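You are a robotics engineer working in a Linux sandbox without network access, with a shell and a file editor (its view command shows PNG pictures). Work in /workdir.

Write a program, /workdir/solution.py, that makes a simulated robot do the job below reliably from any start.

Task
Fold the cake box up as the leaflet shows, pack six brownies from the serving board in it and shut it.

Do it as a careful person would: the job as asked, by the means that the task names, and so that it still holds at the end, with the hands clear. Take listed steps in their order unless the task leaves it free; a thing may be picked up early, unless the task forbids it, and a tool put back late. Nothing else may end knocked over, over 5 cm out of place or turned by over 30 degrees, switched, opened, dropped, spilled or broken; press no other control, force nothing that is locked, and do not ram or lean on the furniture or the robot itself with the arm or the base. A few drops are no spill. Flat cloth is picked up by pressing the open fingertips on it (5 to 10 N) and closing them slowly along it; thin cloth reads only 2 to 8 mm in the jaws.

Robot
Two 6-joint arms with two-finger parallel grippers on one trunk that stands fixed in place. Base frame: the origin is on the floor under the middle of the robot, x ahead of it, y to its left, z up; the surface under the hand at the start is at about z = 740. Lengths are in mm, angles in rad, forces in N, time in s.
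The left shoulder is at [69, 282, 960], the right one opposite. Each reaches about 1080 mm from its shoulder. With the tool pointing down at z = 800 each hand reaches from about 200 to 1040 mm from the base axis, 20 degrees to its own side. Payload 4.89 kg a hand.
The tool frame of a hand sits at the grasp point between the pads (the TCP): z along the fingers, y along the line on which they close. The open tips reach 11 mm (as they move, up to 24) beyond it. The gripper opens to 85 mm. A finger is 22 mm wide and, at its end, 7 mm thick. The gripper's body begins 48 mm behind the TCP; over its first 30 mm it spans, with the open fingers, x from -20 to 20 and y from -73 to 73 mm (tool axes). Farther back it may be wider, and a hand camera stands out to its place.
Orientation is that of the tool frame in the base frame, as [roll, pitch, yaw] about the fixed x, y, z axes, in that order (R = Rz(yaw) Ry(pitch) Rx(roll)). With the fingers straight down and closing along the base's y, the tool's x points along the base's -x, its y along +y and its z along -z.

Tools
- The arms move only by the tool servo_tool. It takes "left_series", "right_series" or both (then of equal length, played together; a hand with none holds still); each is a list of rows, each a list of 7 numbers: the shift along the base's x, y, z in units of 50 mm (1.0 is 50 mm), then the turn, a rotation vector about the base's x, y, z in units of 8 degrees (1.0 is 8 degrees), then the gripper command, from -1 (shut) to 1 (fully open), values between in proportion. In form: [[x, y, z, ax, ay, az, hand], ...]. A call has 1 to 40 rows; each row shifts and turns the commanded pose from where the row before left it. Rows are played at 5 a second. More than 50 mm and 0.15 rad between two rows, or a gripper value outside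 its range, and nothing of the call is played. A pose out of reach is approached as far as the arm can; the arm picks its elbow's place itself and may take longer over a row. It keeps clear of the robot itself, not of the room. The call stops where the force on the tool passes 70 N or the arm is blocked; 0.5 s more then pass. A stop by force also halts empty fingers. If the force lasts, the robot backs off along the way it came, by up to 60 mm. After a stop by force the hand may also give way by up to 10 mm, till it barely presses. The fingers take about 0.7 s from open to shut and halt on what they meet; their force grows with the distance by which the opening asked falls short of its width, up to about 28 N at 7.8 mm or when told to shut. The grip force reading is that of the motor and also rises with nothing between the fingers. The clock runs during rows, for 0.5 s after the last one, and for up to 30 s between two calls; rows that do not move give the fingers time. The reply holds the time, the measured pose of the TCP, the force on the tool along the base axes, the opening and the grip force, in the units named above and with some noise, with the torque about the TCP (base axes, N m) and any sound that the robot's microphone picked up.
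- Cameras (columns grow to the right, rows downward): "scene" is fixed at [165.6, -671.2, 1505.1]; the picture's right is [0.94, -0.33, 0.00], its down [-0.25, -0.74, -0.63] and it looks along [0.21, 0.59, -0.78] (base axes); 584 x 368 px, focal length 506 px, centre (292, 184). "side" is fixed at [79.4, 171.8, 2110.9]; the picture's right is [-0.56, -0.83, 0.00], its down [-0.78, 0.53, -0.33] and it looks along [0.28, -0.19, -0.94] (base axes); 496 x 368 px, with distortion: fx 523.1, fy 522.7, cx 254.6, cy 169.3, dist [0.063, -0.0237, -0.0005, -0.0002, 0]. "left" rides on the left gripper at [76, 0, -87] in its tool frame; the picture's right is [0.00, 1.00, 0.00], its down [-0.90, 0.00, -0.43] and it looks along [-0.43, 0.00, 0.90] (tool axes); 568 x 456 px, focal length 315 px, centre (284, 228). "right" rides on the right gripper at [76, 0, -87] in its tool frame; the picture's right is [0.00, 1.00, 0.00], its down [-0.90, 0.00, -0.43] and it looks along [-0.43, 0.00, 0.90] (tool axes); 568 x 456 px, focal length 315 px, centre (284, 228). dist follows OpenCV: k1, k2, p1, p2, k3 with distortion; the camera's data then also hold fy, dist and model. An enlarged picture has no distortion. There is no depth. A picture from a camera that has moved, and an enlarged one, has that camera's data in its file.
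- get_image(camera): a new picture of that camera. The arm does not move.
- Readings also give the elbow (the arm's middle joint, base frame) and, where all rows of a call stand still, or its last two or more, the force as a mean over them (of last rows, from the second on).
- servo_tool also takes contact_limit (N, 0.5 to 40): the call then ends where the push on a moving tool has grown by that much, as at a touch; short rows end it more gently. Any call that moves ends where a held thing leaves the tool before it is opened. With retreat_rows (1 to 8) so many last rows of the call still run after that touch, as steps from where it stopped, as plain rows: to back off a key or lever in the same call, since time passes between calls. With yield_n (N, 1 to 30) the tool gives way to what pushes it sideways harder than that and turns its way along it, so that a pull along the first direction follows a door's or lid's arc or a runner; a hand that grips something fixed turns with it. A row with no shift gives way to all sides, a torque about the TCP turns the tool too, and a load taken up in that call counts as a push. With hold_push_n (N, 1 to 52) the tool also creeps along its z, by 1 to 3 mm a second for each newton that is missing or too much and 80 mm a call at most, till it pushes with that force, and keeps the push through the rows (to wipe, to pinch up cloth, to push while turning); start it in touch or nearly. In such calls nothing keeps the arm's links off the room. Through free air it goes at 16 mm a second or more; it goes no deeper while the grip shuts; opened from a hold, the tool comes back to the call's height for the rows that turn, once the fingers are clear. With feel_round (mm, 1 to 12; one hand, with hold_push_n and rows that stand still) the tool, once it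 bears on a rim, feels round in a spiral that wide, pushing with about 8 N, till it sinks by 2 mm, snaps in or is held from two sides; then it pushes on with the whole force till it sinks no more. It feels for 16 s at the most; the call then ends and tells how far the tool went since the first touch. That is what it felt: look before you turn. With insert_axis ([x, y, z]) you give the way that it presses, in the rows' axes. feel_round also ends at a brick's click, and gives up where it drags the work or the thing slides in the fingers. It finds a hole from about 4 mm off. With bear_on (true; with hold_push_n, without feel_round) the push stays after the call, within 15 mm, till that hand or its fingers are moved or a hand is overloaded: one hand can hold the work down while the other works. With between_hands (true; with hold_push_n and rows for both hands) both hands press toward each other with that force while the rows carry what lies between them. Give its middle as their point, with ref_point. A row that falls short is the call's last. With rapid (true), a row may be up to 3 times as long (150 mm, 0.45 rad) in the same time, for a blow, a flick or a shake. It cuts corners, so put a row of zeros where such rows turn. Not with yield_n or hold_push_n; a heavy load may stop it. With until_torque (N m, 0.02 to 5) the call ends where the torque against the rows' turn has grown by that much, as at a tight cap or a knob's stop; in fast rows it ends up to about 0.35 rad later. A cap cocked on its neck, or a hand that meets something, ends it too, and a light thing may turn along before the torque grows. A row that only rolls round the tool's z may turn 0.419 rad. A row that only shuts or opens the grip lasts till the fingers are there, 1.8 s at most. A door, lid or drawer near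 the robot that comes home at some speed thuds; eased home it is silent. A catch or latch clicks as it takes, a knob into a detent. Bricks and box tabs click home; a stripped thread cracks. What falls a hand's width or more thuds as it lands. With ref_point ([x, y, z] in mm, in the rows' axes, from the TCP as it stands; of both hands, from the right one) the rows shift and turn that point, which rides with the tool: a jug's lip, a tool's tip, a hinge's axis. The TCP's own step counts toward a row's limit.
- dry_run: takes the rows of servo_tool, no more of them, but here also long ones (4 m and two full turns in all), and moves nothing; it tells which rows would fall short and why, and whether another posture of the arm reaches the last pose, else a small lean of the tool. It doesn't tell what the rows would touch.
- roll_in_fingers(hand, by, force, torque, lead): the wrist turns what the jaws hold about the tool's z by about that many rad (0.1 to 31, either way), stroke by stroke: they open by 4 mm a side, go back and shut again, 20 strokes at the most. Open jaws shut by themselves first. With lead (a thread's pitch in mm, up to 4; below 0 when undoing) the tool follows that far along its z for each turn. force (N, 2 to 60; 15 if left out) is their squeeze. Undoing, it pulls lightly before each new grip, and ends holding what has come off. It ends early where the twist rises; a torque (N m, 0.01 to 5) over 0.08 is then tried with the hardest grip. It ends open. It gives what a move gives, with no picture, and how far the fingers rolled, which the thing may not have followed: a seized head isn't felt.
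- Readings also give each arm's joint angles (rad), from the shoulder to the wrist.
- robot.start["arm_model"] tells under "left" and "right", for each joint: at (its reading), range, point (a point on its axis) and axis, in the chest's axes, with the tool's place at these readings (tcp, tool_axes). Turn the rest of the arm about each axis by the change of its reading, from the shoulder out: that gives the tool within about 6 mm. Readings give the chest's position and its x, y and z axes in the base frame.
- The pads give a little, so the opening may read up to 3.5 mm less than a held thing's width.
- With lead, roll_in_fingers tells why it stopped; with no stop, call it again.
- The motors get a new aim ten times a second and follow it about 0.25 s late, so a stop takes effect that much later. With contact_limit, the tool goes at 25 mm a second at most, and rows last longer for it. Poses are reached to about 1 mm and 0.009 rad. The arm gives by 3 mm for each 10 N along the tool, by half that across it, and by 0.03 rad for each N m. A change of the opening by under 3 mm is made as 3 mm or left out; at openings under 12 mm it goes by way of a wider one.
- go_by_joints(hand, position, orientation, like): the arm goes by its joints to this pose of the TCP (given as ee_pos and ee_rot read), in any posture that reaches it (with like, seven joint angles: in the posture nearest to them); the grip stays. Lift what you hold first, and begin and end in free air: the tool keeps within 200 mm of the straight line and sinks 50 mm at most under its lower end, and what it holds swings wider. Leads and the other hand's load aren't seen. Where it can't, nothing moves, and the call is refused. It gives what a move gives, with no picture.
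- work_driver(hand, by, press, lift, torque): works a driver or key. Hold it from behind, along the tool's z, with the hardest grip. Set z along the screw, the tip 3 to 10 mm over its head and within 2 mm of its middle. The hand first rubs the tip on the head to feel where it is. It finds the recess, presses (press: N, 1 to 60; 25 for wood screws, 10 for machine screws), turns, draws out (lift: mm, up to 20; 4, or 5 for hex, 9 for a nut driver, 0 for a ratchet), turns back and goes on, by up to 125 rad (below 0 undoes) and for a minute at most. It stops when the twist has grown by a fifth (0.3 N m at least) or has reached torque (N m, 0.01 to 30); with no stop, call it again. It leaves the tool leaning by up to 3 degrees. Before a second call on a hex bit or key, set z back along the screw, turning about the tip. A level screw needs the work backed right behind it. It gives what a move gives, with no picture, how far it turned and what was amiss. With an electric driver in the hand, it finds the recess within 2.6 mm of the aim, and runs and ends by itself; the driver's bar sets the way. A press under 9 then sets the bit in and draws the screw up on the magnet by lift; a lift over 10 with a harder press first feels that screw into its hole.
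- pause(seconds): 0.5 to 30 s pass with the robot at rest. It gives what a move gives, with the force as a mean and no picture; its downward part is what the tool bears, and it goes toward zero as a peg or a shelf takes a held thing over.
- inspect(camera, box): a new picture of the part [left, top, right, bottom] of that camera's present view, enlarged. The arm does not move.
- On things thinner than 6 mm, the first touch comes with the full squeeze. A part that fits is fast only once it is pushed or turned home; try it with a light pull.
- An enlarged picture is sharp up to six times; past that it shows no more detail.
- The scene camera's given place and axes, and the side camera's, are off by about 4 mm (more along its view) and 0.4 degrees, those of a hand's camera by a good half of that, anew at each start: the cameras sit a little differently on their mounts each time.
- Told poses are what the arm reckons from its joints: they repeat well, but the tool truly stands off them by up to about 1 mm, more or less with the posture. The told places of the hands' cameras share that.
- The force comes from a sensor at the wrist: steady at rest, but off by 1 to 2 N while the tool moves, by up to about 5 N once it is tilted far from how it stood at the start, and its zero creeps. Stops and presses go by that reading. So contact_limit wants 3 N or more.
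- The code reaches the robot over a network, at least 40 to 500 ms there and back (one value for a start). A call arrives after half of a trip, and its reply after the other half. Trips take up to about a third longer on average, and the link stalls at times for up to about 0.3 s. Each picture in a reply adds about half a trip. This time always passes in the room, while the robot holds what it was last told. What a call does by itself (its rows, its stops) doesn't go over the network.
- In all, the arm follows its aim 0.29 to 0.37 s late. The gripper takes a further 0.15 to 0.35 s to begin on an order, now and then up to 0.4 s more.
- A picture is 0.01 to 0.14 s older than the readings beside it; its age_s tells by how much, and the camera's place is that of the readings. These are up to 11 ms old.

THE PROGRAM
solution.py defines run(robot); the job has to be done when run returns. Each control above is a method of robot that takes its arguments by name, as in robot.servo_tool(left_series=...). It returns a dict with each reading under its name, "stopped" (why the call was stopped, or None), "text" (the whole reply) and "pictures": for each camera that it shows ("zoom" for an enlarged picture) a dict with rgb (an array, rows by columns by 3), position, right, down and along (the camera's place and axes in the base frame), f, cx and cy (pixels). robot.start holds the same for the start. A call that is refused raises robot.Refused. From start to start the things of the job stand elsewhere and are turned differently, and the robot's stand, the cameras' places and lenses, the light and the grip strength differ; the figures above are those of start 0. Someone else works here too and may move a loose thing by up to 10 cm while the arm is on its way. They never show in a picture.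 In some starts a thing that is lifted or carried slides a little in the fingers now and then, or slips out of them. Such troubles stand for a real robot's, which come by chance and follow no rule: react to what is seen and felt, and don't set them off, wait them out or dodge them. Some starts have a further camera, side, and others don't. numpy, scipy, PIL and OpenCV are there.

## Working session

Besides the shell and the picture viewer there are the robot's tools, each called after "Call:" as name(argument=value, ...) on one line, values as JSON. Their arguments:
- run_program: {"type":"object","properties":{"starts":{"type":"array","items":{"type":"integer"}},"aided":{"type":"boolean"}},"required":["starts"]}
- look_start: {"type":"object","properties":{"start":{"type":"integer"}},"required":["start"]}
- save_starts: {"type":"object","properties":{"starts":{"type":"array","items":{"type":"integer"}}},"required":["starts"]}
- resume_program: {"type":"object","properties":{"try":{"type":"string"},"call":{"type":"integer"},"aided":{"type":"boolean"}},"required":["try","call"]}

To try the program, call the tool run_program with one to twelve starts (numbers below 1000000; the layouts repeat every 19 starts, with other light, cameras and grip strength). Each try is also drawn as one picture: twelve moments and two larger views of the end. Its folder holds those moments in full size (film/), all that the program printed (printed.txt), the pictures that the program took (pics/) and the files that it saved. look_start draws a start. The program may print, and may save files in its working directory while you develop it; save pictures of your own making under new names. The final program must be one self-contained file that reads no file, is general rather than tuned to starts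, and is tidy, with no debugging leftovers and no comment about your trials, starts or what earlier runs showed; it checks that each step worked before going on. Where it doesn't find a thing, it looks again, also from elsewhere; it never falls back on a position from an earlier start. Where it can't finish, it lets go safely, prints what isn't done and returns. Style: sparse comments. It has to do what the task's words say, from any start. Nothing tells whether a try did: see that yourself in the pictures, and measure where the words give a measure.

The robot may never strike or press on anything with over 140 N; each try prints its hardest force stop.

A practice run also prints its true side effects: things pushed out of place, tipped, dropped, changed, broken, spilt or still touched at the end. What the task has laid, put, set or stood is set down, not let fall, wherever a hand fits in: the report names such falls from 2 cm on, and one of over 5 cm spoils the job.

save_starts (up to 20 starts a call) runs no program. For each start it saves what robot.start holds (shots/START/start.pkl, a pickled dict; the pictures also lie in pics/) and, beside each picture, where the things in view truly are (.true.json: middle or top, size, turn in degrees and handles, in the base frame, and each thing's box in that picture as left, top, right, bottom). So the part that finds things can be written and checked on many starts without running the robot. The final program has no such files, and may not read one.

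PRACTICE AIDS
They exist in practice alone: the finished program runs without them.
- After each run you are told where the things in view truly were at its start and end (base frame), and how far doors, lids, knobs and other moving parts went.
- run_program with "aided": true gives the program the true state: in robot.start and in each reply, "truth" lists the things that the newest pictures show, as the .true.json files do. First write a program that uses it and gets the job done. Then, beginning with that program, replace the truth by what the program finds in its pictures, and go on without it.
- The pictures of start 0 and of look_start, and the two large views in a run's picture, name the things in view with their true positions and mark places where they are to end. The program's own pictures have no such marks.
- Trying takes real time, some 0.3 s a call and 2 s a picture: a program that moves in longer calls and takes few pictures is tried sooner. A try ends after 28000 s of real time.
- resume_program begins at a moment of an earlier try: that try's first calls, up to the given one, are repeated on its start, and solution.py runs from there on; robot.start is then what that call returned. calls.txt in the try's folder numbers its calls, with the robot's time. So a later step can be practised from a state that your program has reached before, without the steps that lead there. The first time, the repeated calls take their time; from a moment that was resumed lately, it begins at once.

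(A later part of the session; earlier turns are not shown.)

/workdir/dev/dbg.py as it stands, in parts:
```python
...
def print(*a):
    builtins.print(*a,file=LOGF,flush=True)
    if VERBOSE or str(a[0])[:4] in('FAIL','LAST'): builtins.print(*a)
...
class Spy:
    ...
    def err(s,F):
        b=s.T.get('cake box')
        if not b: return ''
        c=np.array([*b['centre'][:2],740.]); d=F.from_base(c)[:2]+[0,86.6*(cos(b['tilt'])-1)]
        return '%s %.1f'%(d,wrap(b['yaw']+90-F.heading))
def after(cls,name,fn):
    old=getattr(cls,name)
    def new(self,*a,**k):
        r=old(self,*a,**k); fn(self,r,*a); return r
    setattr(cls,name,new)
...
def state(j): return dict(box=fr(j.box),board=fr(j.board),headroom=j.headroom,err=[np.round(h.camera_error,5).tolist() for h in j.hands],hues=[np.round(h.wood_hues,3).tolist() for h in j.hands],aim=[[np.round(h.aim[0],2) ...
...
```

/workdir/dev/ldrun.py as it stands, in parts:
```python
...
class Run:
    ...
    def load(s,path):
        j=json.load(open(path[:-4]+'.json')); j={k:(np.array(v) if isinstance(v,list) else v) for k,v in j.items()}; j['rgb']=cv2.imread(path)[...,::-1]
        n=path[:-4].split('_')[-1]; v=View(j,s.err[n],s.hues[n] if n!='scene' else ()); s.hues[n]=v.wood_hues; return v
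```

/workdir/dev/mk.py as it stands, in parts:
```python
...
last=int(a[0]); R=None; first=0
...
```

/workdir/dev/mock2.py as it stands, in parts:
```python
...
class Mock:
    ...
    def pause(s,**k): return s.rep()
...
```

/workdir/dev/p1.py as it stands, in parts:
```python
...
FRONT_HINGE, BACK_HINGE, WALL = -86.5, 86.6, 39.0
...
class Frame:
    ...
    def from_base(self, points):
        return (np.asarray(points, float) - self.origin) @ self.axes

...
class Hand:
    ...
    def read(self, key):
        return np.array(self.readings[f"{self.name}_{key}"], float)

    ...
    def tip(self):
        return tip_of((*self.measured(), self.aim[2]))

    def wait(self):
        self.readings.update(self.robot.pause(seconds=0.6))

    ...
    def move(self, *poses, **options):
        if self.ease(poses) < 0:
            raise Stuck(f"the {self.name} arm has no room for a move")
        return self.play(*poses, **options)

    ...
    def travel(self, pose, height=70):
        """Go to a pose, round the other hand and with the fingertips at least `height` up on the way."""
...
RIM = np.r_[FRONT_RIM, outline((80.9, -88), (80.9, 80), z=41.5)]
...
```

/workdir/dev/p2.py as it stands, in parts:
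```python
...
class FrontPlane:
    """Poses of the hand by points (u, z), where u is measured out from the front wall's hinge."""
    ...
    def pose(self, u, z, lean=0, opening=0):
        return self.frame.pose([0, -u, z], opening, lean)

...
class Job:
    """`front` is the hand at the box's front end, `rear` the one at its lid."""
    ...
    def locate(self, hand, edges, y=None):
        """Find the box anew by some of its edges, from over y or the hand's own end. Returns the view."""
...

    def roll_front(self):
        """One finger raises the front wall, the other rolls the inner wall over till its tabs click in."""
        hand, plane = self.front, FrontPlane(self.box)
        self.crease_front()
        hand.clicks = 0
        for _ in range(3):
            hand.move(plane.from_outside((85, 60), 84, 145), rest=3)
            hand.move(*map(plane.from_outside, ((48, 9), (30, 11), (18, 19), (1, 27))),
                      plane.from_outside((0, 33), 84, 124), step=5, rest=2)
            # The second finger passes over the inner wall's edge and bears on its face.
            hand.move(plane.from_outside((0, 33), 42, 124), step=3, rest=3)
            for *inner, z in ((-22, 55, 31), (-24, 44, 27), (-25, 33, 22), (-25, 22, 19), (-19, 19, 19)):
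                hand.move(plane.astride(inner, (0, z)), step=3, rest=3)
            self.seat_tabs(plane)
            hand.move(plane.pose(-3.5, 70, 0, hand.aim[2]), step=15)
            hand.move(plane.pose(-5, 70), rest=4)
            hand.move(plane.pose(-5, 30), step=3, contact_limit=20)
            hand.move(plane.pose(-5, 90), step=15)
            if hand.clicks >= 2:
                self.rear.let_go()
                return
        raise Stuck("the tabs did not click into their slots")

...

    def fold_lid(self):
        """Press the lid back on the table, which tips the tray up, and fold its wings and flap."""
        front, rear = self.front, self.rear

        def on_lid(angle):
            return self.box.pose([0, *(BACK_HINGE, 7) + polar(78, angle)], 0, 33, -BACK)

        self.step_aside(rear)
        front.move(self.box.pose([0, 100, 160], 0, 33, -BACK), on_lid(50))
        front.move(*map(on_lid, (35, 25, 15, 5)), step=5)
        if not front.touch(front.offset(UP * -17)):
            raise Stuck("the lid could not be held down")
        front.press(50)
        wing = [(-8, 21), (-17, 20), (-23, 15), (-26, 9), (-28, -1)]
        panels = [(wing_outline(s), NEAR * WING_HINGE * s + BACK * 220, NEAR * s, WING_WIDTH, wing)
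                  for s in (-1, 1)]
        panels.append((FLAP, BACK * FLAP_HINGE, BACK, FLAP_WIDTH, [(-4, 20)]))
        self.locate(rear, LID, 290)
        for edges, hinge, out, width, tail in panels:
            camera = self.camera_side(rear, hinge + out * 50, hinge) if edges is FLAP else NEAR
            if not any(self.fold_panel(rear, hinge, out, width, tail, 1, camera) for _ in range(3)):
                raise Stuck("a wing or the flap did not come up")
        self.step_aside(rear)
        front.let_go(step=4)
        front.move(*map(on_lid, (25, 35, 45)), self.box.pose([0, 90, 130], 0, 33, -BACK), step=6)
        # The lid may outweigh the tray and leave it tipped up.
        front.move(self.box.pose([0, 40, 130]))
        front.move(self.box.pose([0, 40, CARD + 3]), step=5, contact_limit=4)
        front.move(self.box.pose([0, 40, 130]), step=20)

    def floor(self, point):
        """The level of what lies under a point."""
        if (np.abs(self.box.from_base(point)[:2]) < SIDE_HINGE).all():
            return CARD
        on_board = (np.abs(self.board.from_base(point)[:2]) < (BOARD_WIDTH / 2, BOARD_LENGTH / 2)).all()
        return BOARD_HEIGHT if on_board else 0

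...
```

View /tmp/ends.png

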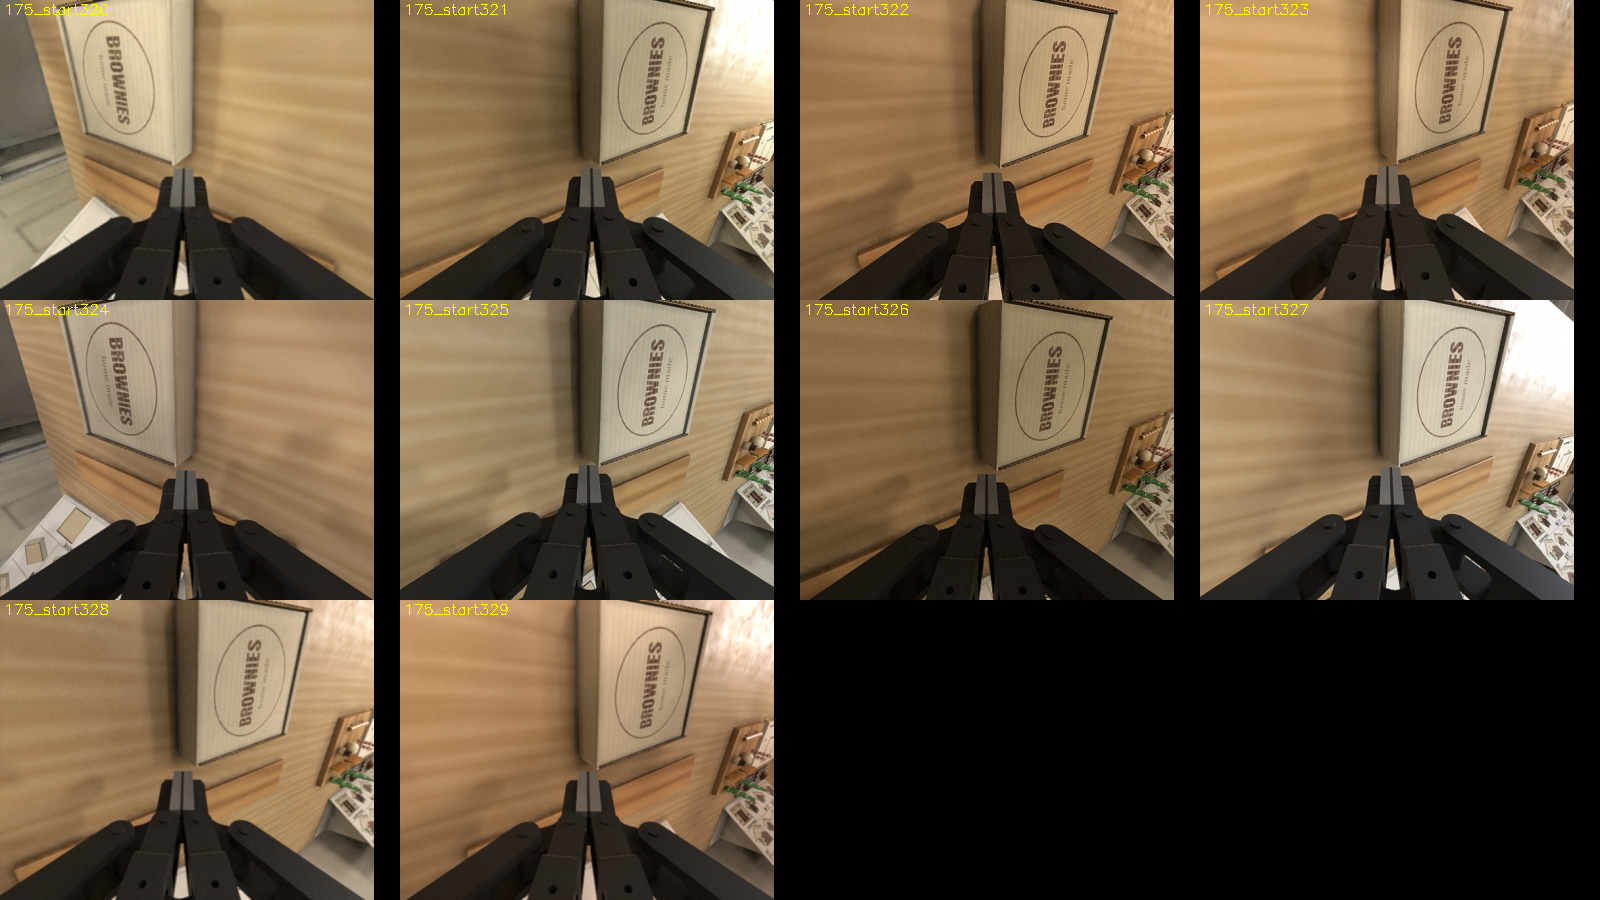

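```bash
cd /workdir && cat dev/mk.py; echo ------; cat dev/dbg.py; echo ------; cat dev/e_log.py; echo ------; cat dev/e_dy.py; echo -----; cat dev/mkstate2.py; echo ----; sed -n 621,760p solution.py
```

```text
"""mk.py last [run first] [extra.py]: build solution.py with harness"""
import sys,json,glob
a=sys.argv[1:]; at=[int(x[1:]) for x in a if x[0]=='@']; a=[x for x in a if x[0]!='@']; extra=[x for x in a if x.endswith('.py')]; a=[x for x in a if x not in extra]
last=int(a[0]); R=None; first=0
if len(a)>1:
    d=glob.glob("/workdir/runs/%03d_start%s"%(int(a[1].split(":")[0]),(a[1].split(":")+["*"])[1]))[0]; first=int(a[2]); R=json.load(open(glob.glob(d+'/**/state.json',recursive=True)[0]))[a[2]]; print(d.split('/')[-1],'call',R['call'])
if at: R['call']=at[0]; R['aim']=None
src=''.join(open('/workdir/dev/'+f).read() for f in ['p1.py','p2.py','dbg.py']+extra)+'\nFIRST,LAST,RESUME=%r,%r,%r\n'%(first,last,R)
compile(src,'s','exec'); open('/workdir/solution.py','w').write(src)
------


# ---- harness
np.set_printoptions(precision=1,suppress=True,linewidth=220)
import builtins
LOGF=open('log.txt','w')
def print(*a):
    builtins.print(*a,file=LOGF,flush=True)
    if VERBOSE or str(a[0])[:4] in('FAIL','LAST'): builtins.print(*a)
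VERBOSE=False
SH={'left':'L','right':'R','side':'s','front':'f','back':'b','ear':'e','wall':'w','top':'top','inner':'in','lid':'lid','wing':'wg','flap':'flap'}
class Spy:
    def __init__(s,robot,n): s.r=robot; s.n=n; s.start=dict(robot.start); s.Refused=robot.Refused; s.T={}; s.now={}; s.br=[]; s.note(robot.start); s.maxf=0
    def note(s,r):
        t=r.get('truth')
        if t:
            s.now={o['name']:o for o in t}; s.T.update(s.now); s.br=[o for o in t if o['name']=='brownie']
        s.last=r; s.t=r.get('time',s.__dict__.get('t',0))
    def __getattr__(s,k):
        def f(**a):
            r=getattr(s.r,k)(**a); s.n+=1; s.note(r)
            if r.get('stopped') and 'as much as was asked' not in r['stopped']: print('  STOP',s.n,r['stopped'][:110])
            for h in re.findall(r'heard:.*',r.get('text','')): print('  ',s.n,h[:60])
            return r
        return f
    def angles(s): return ' '.join('%s=%.0f'%(''.join(SH[w] for w in k[9:].split()),v['now']) for k,v in sorted(s.now.items()) if 'now' in v and 'cake' in k and abs(v['now'])>.5)
    def err(s,F):
        b=s.T.get('cake box')
        if not b: return ''
        c=np.array([*b['centre'][:2],740.]); d=F.from_base(c)[:2]+[0,86.6*(cos(b['tilt'])-1)]
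        return '%s %.1f'%(d,wrap(b['yaw']+90-F.heading))
def after(cls,name,fn):
    old=getattr(cls,name)
    def new(self,*a,**k):
        r=old(self,*a,**k); fn(self,r,*a); return r
    setattr(cls,name,new)
after(Job,'locate',lambda j,r,h,e,*y:print('  loc',j.robot.n,h.name[0],j.robot.err(j.box),'f%.0f'%firmness(e,find_edges(r,j.box,e,2)[0]),j.robot.angles()))
after(Job,'calibrate',lambda j,r,h,y:print('  cal',h.name[0],h.camera_error[:3],np.degrees(h.camera_error[3:])*10,j.robot.err(j.box)))
after(Job,'fold_panel',lambda j,r,*a:print('  panel',j.robot.n,r,j.robot.angles()))
after(Job,'fold_ear',lambda j,r,*a:print('  ear',j.robot.n,j.robot.angles()))
def fr(F): return (round(float(F.origin[0]),2),round(float(F.origin[1]),2),round(float(F.heading),2),int(F.side))
def state(j): return dict(box=fr(j.box),board=fr(j.board),headroom=j.headroom,err=[np.round(h.camera_error,5).tolist() for h in j.hands],hues=[np.round(h.wood_hues,3).tolist() for h in j.hands],aim=[[np.round(h.aim[0],2).tolist(),np.round(Rotation.from_matrix(h.aim[1]).as_rotvec(),5).tolist(),round(float(h.aim[2]),1)] for h in j.hands])
def run(robot):
    import traceback,json
    spy=Spy(robot,RESUME['call'] if RESUME else 0)
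    if RESUME: spy.start.update(spy.pause(seconds=0.5)); spy.start['arm_model']=RESUME['arm']
    j=Job(spy)
    if RESUME:
        j.box,j.board,j.headroom=Frame(*RESUME['box']),Frame(*RESUME['board']),RESUME['headroom']
        j.front,j.rear=j.hands if j.box.side>0 else j.hands[::-1]
        for h,e in zip(j.hands,RESUME['err']): h.camera_error=np.array(e)
        for h,e in zip(j.hands,RESUME.get('hues',[])): h.wood_hues=e
        for h,a in zip(j.hands,RESUME['aim'] or []): h.aim=(np.array(a[0]),rotation(a[1]),a[2])
    S={}
    try:
        for k,(name,step) in enumerate(j.steps()):
            if FIRST<=k<=LAST:
                step(); print('LAST' if k==LAST else 'DONE',k,name,'call',spy.n,'t%.0f'%spy.t,spy.angles()); S[k+1]=dict(state(j),call=spy.n,arm=spy.start['arm_model'])
    except Exception as e:
        print('FAIL',repr(e),'call',spy.n,spy.angles(),[(f.name,f.lineno) for f in traceback.extract_tb(e.__traceback__) if f.name not in('new','run')])
    json.dump(S,open('state.json','w'))
------

VERBOSE=True
def _log(h,r,*poses):
    j=JOB[0]; spy=h.robot
    if h is not j.front: return
    spy.get_image(camera='side'); spy.get_image(camera=j.rear.name)
    T=spy.T; g=lambda n:T.get('cake box '+n,{}).get('now',np.nan)
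    print('tip',np.round(j.box.from_base(h.tip())[1:]-[FRONT_HINGE,0]).astype(int),'w%.0f/%.0f g%.0f'%(h.read('gripper_width'),h.aim[2],h.read('grasp_force')),'F',np.round(h.read('contact_force')@j.box.axes)[1:].astype(int),'%.0f %.0f %.0f'%(g('front wall'),g('wall top'),g('inner wall')),'y',round(j.box.from_base(T['cake box']['centre'])[1]))
JOB=[]
after(Hand,'play',_log)
after(Job,'__init__',lambda j,r,*a:JOB.append(j))
------

VERBOSE=True
OUT=[]
def _log(h,r,*poses):
    if h is JOB[0].front: OUT.append('%.0f/%.0fg%.0f%s'%(h.read('gripper_width'),h.aim[2],h.read('grasp_force'),'c'*h.clicks))
JOB=[]
after(Hand,'play',_log)
def _init(j,r,*a):
    JOB.append(j)
after(Job,'__init__',_init)
_rf=Job.roll_front
def _roll(j):
    j.box=j.box.shifted(0,DY); j.box.origin[2]+=DZ
    j.crease_front=lambda:None
    j.front.aim=(*j.front.measured(),j.front.aim[2])
    try: _rf(j)
    finally: print(' '.join(OUT))
Job.roll_front=_roll
-----
"""mkstate2.py rundir step call picture edges x y heading"""
import sys
exec(open('/workdir/dev/ldrun.py').read())
d,step,call,pic,edges=sys.argv[1:6]; r=Run(d)
start=pickle.load(open('/workdir/shots/%s/start.pkl'%d.split('start')[-1],'rb'))
E=eval(edges); box=Frame(*map(float,sys.argv[6:9]),r.box.side)
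for p in pic.split(','):
    box=fit([r.V[p]],search([r.V[p]],E,box,30,range(-6,7,3))[1],E)[0]; print(p,np.round(box.origin,2).tolist(),box.heading)
print({k:(np.round(e[:3],2).tolist(),np.round(np.degrees(e[3:]),2).tolist()) for k,e in r.err.items()})
fr=lambda F:[float(F.origin[0]),float(F.origin[1]),float(F.heading),int(F.side)]
S=dict(box=fr(box),board=fr(box.shifted(-194,0)),headroom=70 if int(step)<5 else 170,err=[r.err[n].tolist() for n in('left','right')],hues=[np.round(r.hues[n],3).tolist() for n in('left','right')],aim=None,call=int(call),arm=start['arm_model'])
json.dump({step:S},open(d+'/state.json','w'),default=lambda a:a.tolist())
----
class Job:
    """`front` is the hand at the box's front end, `rear` the one at its lid."""

    SPOTS = [(x, y) for y in (-29, 31) for x in (46, 0, -46)]

    def __init__(self, robot):
        self.robot, readings = robot, dict(robot.start)
        self.hands = [Hand(robot, name, readings) for name in ("left", "right")]
        self.hands[0].other, self.hands[1].other = self.hands[::-1]
        self.front = self.rear = self.box = self.board = None
        self.headroom, self.grips = 70, []

    # Looking

    def scene(self):
        return View(self.robot.get_image(camera="scene")["pictures"]["scene"])

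    def rest_pose(self, hand):
        """High up and near the hand's shoulder, swung out from the box."""
        shoulder = hand.arm.points[0]
        heading = bearing(self.box.origin - shoulder) + 35 * np.sign(shoulder[1])
        return self.box.pose([*self.box.from_base(shoulder + [*polar(400, heading), 0])[:2], 300])

    def step_aside(self, hand):
        hand.travel(self.rest_pose(hand), self.headroom)

    def look(self, hand, y, x=-5, height=210, turn=0):
        """A view of a place from above, or aslant where the arm is too short for that."""
        toward = unit([*self.box.from_base(hand.arm.points[0])[:2] - (x, y), 0])
        camera = [*polar(1, turn), 0]
        poses = [self.box.pose([x, y, height] + toward * height * sin(lean), 0, lean, toward, camera)
                 for lean in (0, 8, 16, 24, 32)]
        hand.travel(max(poses, key=lambda pose: hand.ease([pose])), self.headroom)
        return hand.view()

    def locate(self, hand, edges, y=None):
        """Find the box anew by some of its edges, from over y or the hand's own end. Returns the view."""
        if y is None:
            y = -70 if hand is self.front else 130
        for x, height in ((-5, 210), (-5, 210), (-45, 280), (35, 280), (-5, 210)):
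            view = self.look(hand, y, x, height)
            frame, _, seen = fit([view], self.box, edges)
            if firmness(edges, seen) >= 8:
                self.box = frame
                return view
            frame = search([view, self.scene()], edges, self.box, 130, range(-45, 46, 3))[1]
            frame, _, seen = fit([view], lid_behind(view, frame) if edges is RIM else frame, edges)
            if firmness(edges, seen) >= 8:
                self.box = frame
        raise Stuck("the box is not to be seen")

    def lies_flat(self, view, edges):
        return find_edges(view, self.box, edges, 2)[0].mean() > 0.4

    def survey(self):
        ahead = Frame(600, 0, 90)
        for x, turn in ((-170, 0), (-110, 40), (-110, -40)):
            for hand, y in zip(self.hands, (190, -190)):
                hand.travel(ahead.pose([x, y, 370], camera=[*polar(-1, turn), 0]), 300)
            views = [self.scene()] + [hand.view() for hand in self.hands]
            score, blank = search(views, BLANK, ahead, 420, range(0, 360, 3))
            brownies = [found.origin for view in views for found in find_brownies(view)
                        if np.linalg.norm(found.origin - blank.origin) < 500]
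            if score > 0.45 and len(brownies) > 2:
                break
        else:
            raise Stuck("the blank and the brownies are not to be seen")
        side = -np.sign(blank.from_base(np.median(brownies, 0))[0])
        self.box = Frame(*blank.origin[:2], blank.heading, side)
        self.front, self.rear = self.hands if side > 0 else self.hands[::-1]

        views = []
        for hand in self.hands:
            hand.travel(self.rest_pose(hand), 300)
        for hand, y in ((self.rear, 110), (self.front, 30)):
            self.step_aside(hand.other)
            views += self.calibrate(hand, y)
        self.find_board(views)

    def calibrate(self, hand, y):
        """Find how the hand's camera really sits, from views of the blank with the wrist turned."""
        for _ in range(3):
            views = [self.locate(hand, BLANK, y)]
            views += [self.look(hand, y, turn=turn) for turn in (45, -45)]
            frame, error, _ = fit(views, self.box, BLANK, calibrate=True)
            if sum(firmness(BLANK, find_edges(view, frame, BLANK, 2)[0]) >= 8 for view in views) >= 2:
                self.box, hand.camera_error = frame, error
                return views
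        raise Stuck("the views of the blank do not agree")

    def find_board(self, views):
        """The frame of the row of brownies."""
        places = []
        for extra in (None, (-90, -60), (-90, 80), (-20, 0)):
            if extra:
                views = [self.look(self.front, extra[1], extra[0], 280)]
            for view in views:
                for found in find_brownies(view):
                    if all(np.linalg.norm(found.origin - place) > 30 for place in places):
                        places.append(found.origin)
            lines = [Frame(*a[:2], bearing(b - a)) for a in places for b in places if a is not b]
            rows = [[place for place in places if abs(line.from_base(place)[0]) < 15] for line in lines]
            row = max(rows, key=len, default=[])
            if len(row) >= 6:
                break
        if len(row) < 4:
            raise Stuck("the serving board is not to be seen")
        middle = np.mean(row, 0)
        turn = wrap(bearing(np.linalg.svd(row - middle)[2][0]) - self.box.heading, 180)
        self.board = Frame(*middle[:2], self.box.heading + turn, self.box.side)

    # Holding and bending

    def holding(self, x, y, toward, lean=33, level=CARD):
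        """The closed fingers on the card, leaning out of the other hand's way."""
        return self.box.pose([x, y, level], 0, lean, toward, np.cross(toward, UP) * np.sign(toward[1]))

    def hold(self, hand, pose, force):
        hand.travel(raised(pose, 55))
        if hand.move(raised(pose, 9), step=5, contact_limit=5) or not hand.touch(raised(pose, -6)):
            hand.let_go()
            return False
        hand.press(force)
        return True

    def hold_and_locate(self, hand, edges, hold, force, look_at=None):
        """Pin the box down, then have the other hand see where it lies."""
        for _ in range(3):
            self.step_aside(hand.other)
            pose = self.holding(*hold)
            held = self.hold(hand, pose, force)
            self.locate(hand.other, edges, look_at)
            if held and np.linalg.norm(tip_of(self.holding(*hold)) - tip_of(pose)) < 12:
                return
            hand.let_go()
        raise Stuck("the box could not be held down")

    def beside(self, hinge, out, camera=NEAR, level=0):
        """Poses by (r, z) that put the narrow side of the closed fingers at r out from a hinge."""
        return lambda r, z: self.box.pose(hinge + out * (r + FINGER) + UP * (z + level), camera=camera)
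```

```bash
cd /workdir && grep -n get_image runs/175_start321/calls.txt | cut -d: -f2 | tr '\n' ';'; echo; ls runs/175_start321/pics/*.png | xargs -n1 basename | tr '\n' ' '
```

```text
3 5.4 s get_image;4 5.6 s get_image;5 5.8 s get_image;10 18.2 s get_image;12 21.0 s get_image;14 25.1 s get_image;17 32.8 s get_image;19 35.8 s get_image;21 40.0 s get_image;28 59.5 s get_image;46 113.2 s get_image;50 123.5 s get_image;58 144.4 s get_image;65 163.6 s get_image;83 217.7 s get_image;91 238.3 s get_image;101 266.8 s get_image;109 286.6 s get_image;123 327.8 s get_image;166 455.1 s get_image;182 507.3 s get_image;220 613.0 s get_image;223 618.1 s get_image;227 624.6 s get_image;236 637.4 s get_image;238 639.0 s get_image;240 640.9 s get_image;242 644.0 s get_image;247 654.0 s get_image;251 660.2 s get_image;260 673.0 s get_image;262 674.5 s get_image;264 676.4 s get_image;266 678.9 s get_image;271 688.9 s get_image;275 695.1 s get_image;284 708.1 s get_image;286 709.6 s get_image;288 712.1 s get_image;290 714.3 s get_image;295 724.3 s get_image;299 730.6 s get_image;308 743.4 s get_image;310 744.9 s get_image;312 747.4 s get_image;314 750.5 s get_image;319 760.5 s get_image;323 767.3 s get_image;332 780.0 s get_image;334 781.6 s get_image;336 784.9 s get_image;338 787.6 s get_image;343 797.7 s get_image;347 804.6 s get_image;356 817.0 s get_image;358 818.6 s get_image;360 822.5 s get_image;362 824.6 s get_image;367 834.6 s get_image;374 849.7 s get_image;398 914.1 s get_image;404 928.1 s get_image;407 935.2 s get_image;
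000_left.png 000_right.png 000_scene.png 000_side.png 004_scene.png 005_left.png 006_right.png 013_right.png 015_right.png 018_right.png 022_left.png 024_left.png 027_left.png 036_left.png 061_left.png 067_left.png 077_left.png 086_left.png 109_left.png 119_right.png 131_right.png 140_left.png 156_left.png 205_left.png 223_right.png 264_left.png 268_left.png 272_left.png 281_left.png 283_left.png 285_left.png 287_left.png 293_left.png 297_left.png 306_left.png 308_left.png 310_left.png 312_left.png 318_left.png 322_left.png 331_left.png 333_left.png 335_left.png 337_left.png 343_left.png 347_left.png 356_left.png 358_left.png 360_left.png 362_left.png 368_left.png 372_left.png 381_left.png 383_left.png 385_left.png 387_left.png 392_left.png 397_left.png 406_left.png 408_left.png 410_left.png 412_left.png 417_left.png 425_right.png 450_left.png 456_left.png 459_right.png 
```

```bash
cd /workdir && sed -n 123,167p runs/175_start321/calls.txt | tr '\n' ';'; cat > solution.py <<'E'
def run(robot):
    seen = {}
    for camera in ("scene", "side", "left", "right"):
        try:
            seen.update({o["name"]: o for o in robot.get_image(camera=camera).get("truth", [])})
        except robot.Refused:
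            pass
    print({k[9:]: v["now"] for k, v in seen.items() if "wall" in k and "now" in v})
E
```

```text
123 327.8 s get_image;124 332.1 s servo_tool;125 334.0 s servo_tool;126 335.6 s servo_tool;127 344.3 s servo_tool;128 345.7 s servo_tool;129 349.0 s servo_tool;130 351.8 s servo_tool;131 356.2 s servo_tool;132 360.2 s servo_tool;133 365.3 s servo_tool;134 369.8 s servo_tool;135 374.7 s servo_tool;136 377.9 s servo_tool;137 382.0 s servo_tool;138 384.6 s servo_tool;139 386.4 s servo_tool;140 388.8 s servo_tool;141 394.7 s servo_tool;142 397.7 s servo_tool;143 399.4 s servo_tool;144 401.4 s servo_tool;145 403.3 s servo_tool;146 406.6 s servo_tool;147 408.1 s servo_tool;148 411.9 s servo_tool;149 414.3 s servo_tool;150 416.2 s servo_tool;151 418.4 s servo_tool;152 420.9 s servo_tool;153 423.7 s servo_tool;154 427.6 s servo_tool;155 429.2 s servo_tool;156 430.9 s servo_tool;157 434.4 s servo_tool;158 436.0 s servo_tool;159 438.3 s servo_tool;160 442.8 s servo_tool;161 444.7 s servo_tool;162 447.5 s servo_tool;163 449.6 s servo_tool;164 451.6 s servo_tool;165 455.0 s servo_tool;166 455.1 s get_image;167 459.3 s servo_tool;
```

Call:
resume_program(try="175_start321", call=166, aided=true)

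```text
start 321: the program ran to its end; ended at 456 s after 4 calls; force stops 0; side effects: brownie box back is still touched; picture: runs/176_start321/film.png
truly, at the start (base frame, mm): cake box middle [638.0, 193.0, 741.0], turned 146.0 degrees; brownie middle [771.0, 7.0, 759.0], turned -137.0 degrees; cake box inside top [637.0, 192.0, 743.0], turned 146.0 degrees; brownie middle [626.0, -152.0, 759.0], turned -135.0 degrees; brownie middle [818.0, 62.0, 759.0], turned -130.0 degrees; brownie middle [725.0, -48.0, 759.0], turned -132.0 degrees; brownie middle [672.0, -97.0, 759.0], turned -128.0 degrees; brownie middle [579.0, -207.0, 759.0], turned -131.0 degrees; cake box right front ear middle [615.0, 339.0, 741.0], turned to 0.0 degrees (shut 90.0, open 0.0); cake box inner wall middle [723.0, 319.0, 741.0], turned to 0.0 degrees (shut 90.0, open 0.0); cake box wall top middle [711.0, 300.0, 741.0], turned to 0.0 degrees (shut 90.0, open 0.0); cake box front wall middle [698.0, 281.0, 741.0], turned to -0.0 degrees (shut 90.0, open 0.0); cake box right side middle [554.0, 250.0, 741.0], turned to 0.0 degrees (shut 90.0, open 0.0); cake box left front ear middle [782.0, 225.0, 741.0], turned to 0.0 degrees (shut 90.0, open 0.0); cake box left side middle [722.0, 136.0, 741.0], turned to 0.0 degrees (shut 90.0, open 0.0); cake box right back ear middle [495.0, 163.0, 741.0], turned to 0.0 degrees (shut 90.0, open 0.0)
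truly, at the end (base frame, mm): cake box middle [627.0, 140.0, 741.0], turned 139.0 degrees; brownie middle [771.0, 7.0, 759.0], turned -137.0 degrees; cake box inside top [626.0, 138.0, 743.0], turned 139.0 degrees; brownie middle [626.0, -152.0, 759.0], turned -135.0 degrees; brownie middle [818.0, 62.0, 759.0], turned -130.0 degrees; brownie middle [725.0, -48.0, 759.0], turned -132.0 degrees; brownie middle [672.0, -97.0, 759.0], turned -128.0 degrees; brownie middle [579.0, -207.0, 759.0], turned -131.0 degrees; cake box back wall middle [558.0, 59.0, 741.0], turned to -0.1 degrees (shut 90.0, open 0.0); cake box left back ear middle [615.0, 34.0, 761.0], turned to 78.2 degrees (shut 90.0, open 0.0); cake box right back ear middle [525.0, 113.0, 761.0], turned to 81.0 degrees (shut 90.0, open 0.0); cake box lid middle [492.0, -18.0, 742.0], turned to 0.7 degrees (shut 90.0, open 0.0); cake box right lid wing middle [420.0, 40.0, 742.0], turned to 0.0 degrees (shut 90.0, open 0.0); cake box left lid wing middle [560.0, -79.0, 742.0], turned to 0.0 degrees (shut 90.0, open 0.0); cake box right side middle [565.0, 193.0, 761.0], turned to 88.5 degrees (shut 90.0, open 0.0); cake box left side middle [689.0, 86.0, 761.0], turned to 88.8 degrees (shut 90.0, open 0.0)
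truly, parts that move: cake box right front ear turns from 90 (shut) to 0 (open) degrees: 0 at the start, -39.5 to 154.5 on the way, 89.5 at the end; cake box inner wall turns from 90 (shut) to 0 (open) degrees: 0 at the start, -2.6 to 109.2 on the way, 95.4 at the end; cake box wall top turns from 90 (shut) to 0 (open) degrees: 0 at the start, 0 to 102.6 on the way, 83.5 at the end; cake box front wall turns from 90 (shut) to 0 (open) degrees: -0 at the start, -0.1 to 91 on the way, 89.2 at the end; cake box right side turns from 90 (shut) to 0 (open) degrees: 0 at the start, 0 to 149.4 on the way, 88.5 at the end; cake box left front ear turns from 90 (shut) to 0 (open) degrees: 0 at the start, -46.5 to 156.7 on the way, 89.5 at the end; cake box left side turns from 90 (shut) to 0 (open) degrees: 0 at the start, 0 to 151.4 on the way, 88.8 at the end; cake box right back ear turns from 90 (shut) to 0 (open) degrees: 0 at the start, -39.4 to 157 on the way, 81 at the end
{'back wall': -0.1}
```

Call:
save_starts(starts=[321,316])

```text
shots/321: start.pkl, pics/000_scene.true.json, pics/000_right.true.json, pics/000_left.true.json, pics/000_side.true.json
shots/316: start.pkl, pics/000_scene.true.json, pics/000_right.true.json, pics/000_left.true.json, pics/000_side.true.json
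```

```bash
cd /workdir && cat dev/ldrun.py | head -40
```

```text
"""load a clean run's pictures with the calibration that the program found"""
import sys,json,glob,pickle,os
exec(open('/workdir/dev/p1.py').read()+open('/workdir/dev/p2.py').read())
np.set_printoptions(precision=1,suppress=True,linewidth=200)
class Run:
    def __init__(s,d):
        s.hues={'left':[],'right':[],'scene':[]}; s.err={k:np.zeros(6) for k in s.hues}
        fs=[f for f in sorted(glob.glob(d+'/pics/*.png')) if '/000_' not in f]
        views=[s.load(f) for f in fs[:3]]
        score,blank=search(views,BLANK,Frame(600,0,90),420,range(0,360,3))
        br=[b.origin for v in views for b in find_brownies(v) if np.linalg.norm(b.origin-blank.origin)<500]
        box=Frame(*blank.origin[:2],blank.heading,-np.sign(blank.from_base(np.median(br,0))[0]))
        for k in (3,6):
            n=fs[k][:-4].split('_')[-1]; vs=[s.load(f) for f in fs[k:k+3]]
            box=fit(vs[:1],box,BLANK)[0]; box,s.err[n],_=fit(vs,box,BLANK,calibrate=True)
        s.box=box; s.V={os.path.basename(f)[:-4]:s.load(f) for f in fs[9:]}
    def load(s,path):
        j=json.load(open(path[:-4]+'.json')); j={k:(np.array(v) if isinstance(v,list) else v) for k,v in j.items()}; j['rgb']=cv2.imread(path)[...,::-1]
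        n=path[:-4].split('_')[-1]; v=View(j,s.err[n],s.hues[n] if n!='scene' else ()); s.hues[n]=v.wood_hues; return v
```

```bash
cd /workdir && python dev/mkstate2.py runs/175_start321 4 166 205_left RIM 627 140 229 && cat > dev/e_top.py <<'E'

def _peek(j,tag):
    spy=j.robot; spy.T={}
    for c in ('side','scene','left','right'):
        try: spy.get_image(camera=c)
        except spy.Refused: pass
        if 'cake box wall top' in spy.T or 'cake box inner wall' in spy.T: break
    g=lambda n:spy.T.get('cake box '+n,{}).get('now',np.nan)
    h=j.front
    builtins.print(tag,'tip',np.round(j.box.from_base(h.tip())[1:]-[FRONT_HINGE,0],1),'F',np.round(h.read('contact_force')@j.box.axes)[1:].astype(int),'%.0f %.0f %.0f'%(g('front wall'),g('wall top'),g('inner wall')))
def _exp(j):
    hand,plane=j.front,FrontPlane(j.box)
    _peek(j,'start')
    hand.travel(plane.pose(-5,70))
    for u,f in ((-5,20),(-12,20),(-12,35)):
        hand.move(plane.pose(u,70),rest=2); _peek(j,'above')
        hand.move(plane.pose(u,30),step=3,contact_limit=f); hand.wait(); _peek(j,'pressed %d %d'%(u,f))
        hand.move(plane.pose(u,70),step=15); _peek(j,'up')
        j.robot.pause(seconds=20); _peek(j,'later')
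Job.fold_back_wall=_exp
E
python dev/mk.py 4 175:321 4 e_top.py
```

```text
205_left [627.58, 141.7, 740.0] 229.36272237113985
{'left': ([-0.7, 0.95, -1.58], [-0.04, -0.22, -0.1]), 'right': ([-0.74, 1.7, 1.31], [0.12, -0.38, -0.18]), 'scene': ([0.0, 0.0, 0.0], [0.0, 0.0, 0.0])}
175_start321 call 166
```

Call:
resume_program(try="175_start321", call=166, aided=true)

```text
start 321: the program ran to its end; ended at 545 s after 33 calls; force stops 0; side effects: brownie box back is still touched; picture: runs/178_start321/film.png
truly, at the start (base frame, mm): cake box middle [638.0, 193.0, 741.0], turned 146.0 degrees; brownie middle [771.0, 7.0, 759.0], turned -137.0 degrees; cake box inside top [637.0, 192.0, 743.0], turned 146.0 degrees; brownie middle [626.0, -152.0, 759.0], turned -135.0 degrees; brownie middle [818.0, 62.0, 759.0], turned -130.0 degrees; brownie middle [725.0, -48.0, 759.0], turned -132.0 degrees; brownie middle [672.0, -97.0, 759.0], turned -128.0 degrees; brownie middle [579.0, -207.0, 759.0], turned -131.0 degrees; cake box right front ear middle [615.0, 339.0, 741.0], turned to 0.0 degrees (shut 90.0, open 0.0); cake box inner wall middle [723.0, 319.0, 741.0], turned to 0.0 degrees (shut 90.0, open 0.0); cake box wall top middle [711.0, 300.0, 741.0], turned to 0.0 degrees (shut 90.0, open 0.0); cake box front wall middle [698.0, 281.0, 741.0], turned to -0.0 degrees (shut 90.0, open 0.0); cake box right side middle [554.0, 250.0, 741.0], turned to 0.0 degrees (shut 90.0, open 0.0); cake box left front ear middle [782.0, 225.0, 741.0], turned to 0.0 degrees (shut 90.0, open 0.0); cake box left side middle [722.0, 136.0, 741.0], turned to 0.0 degrees (shut 90.0, open 0.0); cake box right back ear middle [495.0, 163.0, 741.0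], turned to 0.0 degrees (shut 90.0, open 0.0)
truly, at the end (base frame, mm): cake box middle [627.0, 140.0, 741.0], turned 139.0 degrees; brownie middle [771.0, 7.0, 759.0], turned -137.0 degrees; cake box inside top [626.0, 139.0, 743.0], turned 139.0 degrees; brownie middle [626.0, -152.0, 759.0], turned -135.0 degrees; brownie middle [818.0, 62.0, 759.0], turned -130.0 degrees; brownie middle [725.0, -48.0, 759.0], turned -132.0 degrees; brownie middle [672.0, -97.0, 759.0], turned -128.0 degrees; brownie middle [579.0, -207.0, 759.0], turned -131.0 degrees; cake box back wall middle [558.0, 59.0, 741.0], turned to -0.1 degrees (shut 90.0, open 0.0); cake box wall top middle [682.0, 203.0, 781.0], turned to 90.8 degrees (shut 90.0, open 0.0); cake box left back ear middle [616.0, 34.0, 761.0], turned to 78.1 degrees (shut 90.0, open 0.0); cake box right back ear middle [526.0, 113.0, 761.0], turned to 81.0 degrees (shut 90.0, open 0.0); cake box inner wall middle [680.0, 200.0, 761.0], turned to 88.2 degrees (shut 90.0, open 0.0); cake box front wall middle [684.0, 206.0, 761.0], turned to 89.2 degrees (shut 90.0, open 0.0); cake box lid middle [492.0, -17.0, 742.0], turned to 0.8 degrees (shut 90.0, open 0.0); cake box right front ear middle [638.0, 241.0, 761.0], turned to 89.5 degrees (shut 90.0, open 0.0)
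truly, parts that move: cake box right front ear turns from 90 (shut) to 0 (open) degrees: 0 at the start, 0 to 89.5 on the way, 89.5 at the end; cake box inner wall turns from 90 (shut) to 0 (open) degrees: 0 at the start, 0 to 95.4 on the way, 88.2 at the end; cake box wall top turns from 90 (shut) to 0 (open) degrees: 0 at the start, 0 to 90.8 on the way, 90.8 at the end; cake box front wall turns from 90 (shut) to 0 (open) degrees: -0 at the start, -0 to 89.3 on the way, 89.2 at the end; cake box right side turns from 90 (shut) to 0 (open) degrees: 0 at the start, 0 to 88.5 on the way, 88.5 at the end; cake box left front ear turns from 90 (shut) to 0 (open) degrees: 0 at the start, 0 to 89.5 on the way, 89.5 at the end; cake box left side turns from 90 (shut) to 0 (open) degrees: 0 at the start, 0 to 88.8 on the way, 88.8 at the end; cake box right back ear turns from 90 (shut) to 0 (open) degrees: 0 at the start, 0 to 81 on the way, 81 at the end
start tip [ 16.1 210.4] F [0 1] nan nan nan
above tip [ 4.6 69.7] F [0 1] 89 84 95
pressed -5 20 tip [ 4.6 42.4] F [-1  3] 89 85 94
up tip [ 5.4 69.3] F [0 0] 89 85 94
later tip [ 5.4 69.3] F [0 0] 89 86 94
above tip [12.3 69.6] F [1 0] 89 86 94
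pressed -12 20 tip [13.1 39.6] F [3 4] 89 89 90
up tip [11.1 69.1] F [0 0] 89 89 90
later tip [11.1 69.1] F [0 0] 89 88 90
above tip [11.1 69. ] F [0 0] 89 88 90
pressed -12 35 tip [11.9 38.2] F [ 5 23] 89 91 88
up tip [11.  68.3] F [0 0] 89 91 88
later tip [11.  68.3] F [0 0] 89 91 88
LAST 4 folding the back wall call 199 t545 fw=89 inw=88 Lbe=78 lid=1 Rbe=81 Rfe=90 wtop=91
```

```bash
cd /workdir && cat > dev/e_top2.py <<'E'

def _peek(j,tag):
    spy=j.robot; spy.T={}
    for c in ('side','scene','left','right'):
        try: spy.get_image(camera=c)
        except spy.Refused: pass
        if 'cake box wall top' in spy.T or 'cake box inner wall' in spy.T: break
    g=lambda n:spy.T.get('cake box '+n,{}).get('now',np.nan)
    builtins.print(tag,spy.n,'%.0f %.0f %.0f'%(g('front wall'),g('wall top'),g('inner wall')),end='; ')
for _n in ('fold_back_wall','fold_lid','pack','hold_and_locate','swing_lid','bend_flap','press_lid','lid_is_down','is_shut'):
    after(Job,_n,lambda j,r,*a,n=_n:_peek(j,n))
E
python dev/mk.py 7 175:321 4 e_top2.py
```

```text
175_start321 call 166
```

Call:
resume_program(try="175_start321", call=166, aided=true)

```text
start 321: the program ran to its end; ended at 988 s after 285 calls; force stops 0; side effects: none; picture: runs/179_start321/film.png
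truly, at the start (base frame, mm): cake box middle [638.0, 193.0, 741.0], turned 146.0 degrees; brownie middle [771.0, 7.0, 759.0], turned -137.0 degrees; cake box inside top [637.0, 192.0, 743.0], turned 146.0 degrees; brownie middle [626.0, -152.0, 759.0], turned -135.0 degrees; brownie middle [818.0, 62.0, 759.0], turned -130.0 degrees; brownie middle [725.0, -48.0, 759.0], turned -132.0 degrees; brownie middle [672.0, -97.0, 759.0], turned -128.0 degrees; brownie middle [579.0, -207.0, 759.0], turned -131.0 degrees; cake box right front ear middle [615.0, 339.0, 741.0], turned to 0.0 degrees (shut 90.0, open 0.0); cake box inner wall middle [723.0, 319.0, 741.0], turned to 0.0 degrees (shut 90.0, open 0.0); cake box wall top middle [711.0, 300.0, 741.0], turned to 0.0 degrees (shut 90.0, open 0.0); cake box front wall middle [698.0, 281.0, 741.0], turned to -0.0 degrees (shut 90.0, open 0.0); cake box right side middle [554.0, 250.0, 741.0], turned to 0.0 degrees (shut 90.0, open 0.0); cake box left front ear middle [782.0, 225.0, 741.0], turned to 0.0 degrees (shut 90.0, open 0.0); cake box left side middle [722.0, 136.0, 741.0], turned to 0.0 degrees (shut 90.0, open 0.0); cake box right back ear middle [495.0, 163.0, 741.0], turned to 0.0 degrees (shut 90.0, open 0.0)
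truly, at the end (base frame, mm): cake box inside top [629.0, 140.0, 743.0], turned 140.0 degrees; cake box right side middle [568.0, 194.0, 761.0], turned to 89.1 degrees (shut 90.0, open 0.0); cake box right lid wing middle [569.0, 187.0, 765.0], turned to 92.2 degrees (shut 90.0, open 0.0)
truly, parts that move: cake box right front ear turns from 90 (shut) to 0 (open) degrees: 0 at the start, 0 to 90.9 on the way, 89.5 at the end; cake box inner wall turns from 90 (shut) to 0 (open) degrees: 0 at the start, 0 to 101.4 on the way, 87.7 at the end; cake box wall top turns from 90 (shut) to 0 (open) degrees: 0 at the start, 0 to 91.3 on the way, 91.3 at the end; cake box front wall turns from 90 (shut) to 0 (open) degrees: -0 at the start, -0 to 90.6 on the way, 89.2 at the end; cake box right side turns from 90 (shut) to 0 (open) degrees: 0 at the start, 0 to 89.1 on the way, 89.1 at the end; cake box left front ear turns from 90 (shut) to 0 (open) degrees: 0 at the start, 0 to 90.2 on the way, 89.5 at the end; cake box left side turns from 90 (shut) to 0 (open) degrees: 0 at the start, 0 to 89.1 on the way, 89.1 at the end; cake box right back ear turns from 90 (shut) to 0 (open) degrees: 0 at the start, 0 to 90 on the way, 89.2 at the end
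hold_and_locate 185 nan nan nan; fold_back_wall 195 nan 77 nan; fold_lid 239 nan 78 nan; pack 398 89 78 101; hold_and_locate 406 89 87 92; swing_lid 418 89 91 88; bend_flap 426 89 91 88; press_lid 434 89 91 88; lid_is_down 438 89 91 88; is_shut 451 nan nan nan; LAST 7 shutting the box call 451 t987 Rlidwg=92 Rs=89
```

```bash
cd /workdir && python - <<'E'
s=open('dev/p2.py').read()
i=s.index('    def fold_lid(self):'); print(s[i:s.index('    def floor(')])
E
python -c "
import json;d=json.load(open('/workdir/runs/179_start321/state.json'));print({k:v['call'] for k,v in d.items()})"; head -3 runs/179_start321/calls.txt; tail -2 runs/179_start321/calls.txt
```

```text
    def fold_lid(self):
        """Press the lid back on the table, which tips the tray up, and fold its wings and flap."""
        front, rear = self.front, self.rear

        def on_lid(angle):
            return self.box.pose([0, *(BACK_HINGE, 7) + polar(78, angle)], 0, 33, -BACK)

        self.step_aside(rear)
        front.move(self.box.pose([0, 100, 160], 0, 33, -BACK), on_lid(50))
        front.move(*map(on_lid, (35, 25, 15, 5)), step=5)
        if not front.touch(front.offset(UP * -17)):
            raise Stuck("the lid could not be held down")
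        front.press(50)
        wing = [(-8, 21), (-17, 20), (-23, 15), (-26, 9), (-28, -1)]
        panels = [(wing_outline(s), NEAR * WING_HINGE * s + BACK * 220, NEAR * s, WING_WIDTH, wing)
                  for s in (-1, 1)]
        panels.append((FLAP, BACK * FLAP_HINGE, BACK, FLAP_WIDTH, [(-4, 20)]))
        self.locate(rear, LID, 290)
        for edges, hinge, out, width, tail in panels:
            camera = self.camera_side(rear, hinge + out * 50, hinge) if edges is FLAP else NEAR
            if not any(self.fold_panel(rear, hinge, out, width, tail, 1, camera) for _ in range(3)):
                raise Stuck("a wing or the flap did not come up")
        self.step_aside(rear)
        front.let_go(step=4)
        front.move(*map(on_lid, (25, 35, 45)), self.box.pose([0, 90, 130], 0, 33, -BACK), step=6)
        # The lid may outweigh the tray and leave it tipped up.
        front.move(self.box.pose([0, 40, 130]))
        front.move(self.box.pose([0, 40, CARD + 3]), step=5, contact_limit=4)
        front.move(self.box.pose([0, 40, 130]), step=20)


{'5': 195, '6': 239, '7': 398, '8': 451}
1 3.0 s servo_tool
2 5.3 s servo_tool
3 5.4 s get_image
450 987.8 s get_image
451 987.9 s get_image
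```

```bash
cd /workdir && python - <<'E'
s=open('dev/p2.py').read()
old="""            hand.move(plane.pose(-5, 70), rest=4)
            hand.move(plane.pose(-5, 30), step=3, contact_limit=20)
            hand.move(plane.pose(-5, 90), step=15)
"""
assert old in s
s=s.replace(old,"            self.press_tabs(-5, 20)\n")
old="    def roll_front(self):\n"
s=s.replace(old,'''    def press_tabs(self, u, force):
        """Press the shut fingers on the front wall's top."""
        hand, plane = self.front, FrontPlane(self.box)
        hand.move(plane.pose(u, 70), rest=4)
        hand.move(plane.pose(u, 30), step=3, contact_limit=force)
        hand.move(plane.pose(u, 90), step=15)

'''+old)
old="""        front.move(self.box.pose([0, 40, 130]), step=20)

"""
assert s.count(old)==1
s=s.replace(old,"""        front.move(self.box.pose([0, 40, 130]), step=20)
        # Tipping the tray may have drawn the tabs up a little in their slots.
        self.locate(front, RIM, 0)
        self.press_tabs(-11, 30)

""")
open('dev/p2.py','w').write(s)
E
cat > dev/e_top3.py <<'E'

def _peek(j,tag):
    spy=j.robot; spy.T={}
    for c in ('side','scene','left','right'):
        try: spy.get_image(camera=c)
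        except spy.Refused: pass
        if 'cake box wall top' in spy.T or 'cake box inner wall' in spy.T: break
    g=lambda n:spy.T.get('cake box '+n,{}).get('now',np.nan)
    builtins.print(tag,spy.n,'%.0f %.0f %.0f'%(g('front wall'),g('wall top'),g('inner wall')),spy.err(j.box),end='; ')
def _exp(j):
    j.locate(j.front,RIM,0); _peek(j,'before')
    old=j.front.play
    def play(*a,**k):
        r=old(*a,**k)
        if 'contact_limit' in k: builtins.print(r,j.box.from_base(j.front.tip()),j.front.read('contact_force'),j.robot.last['stopped'],end='; ')
        return r
    j.front.play=play
    j.press_tabs(U,30); _peek(j,'after')
    j.locate(j.front,RIM,0); _peek(j,'end')
Job.pack=_exp
E
(cat dev/e_top3.py; echo "U=-11") > dev/e_tmp.py; python dev/mk.py 6 179:321 6 e_tmp.py
```

```text
179_start321 call 239
```

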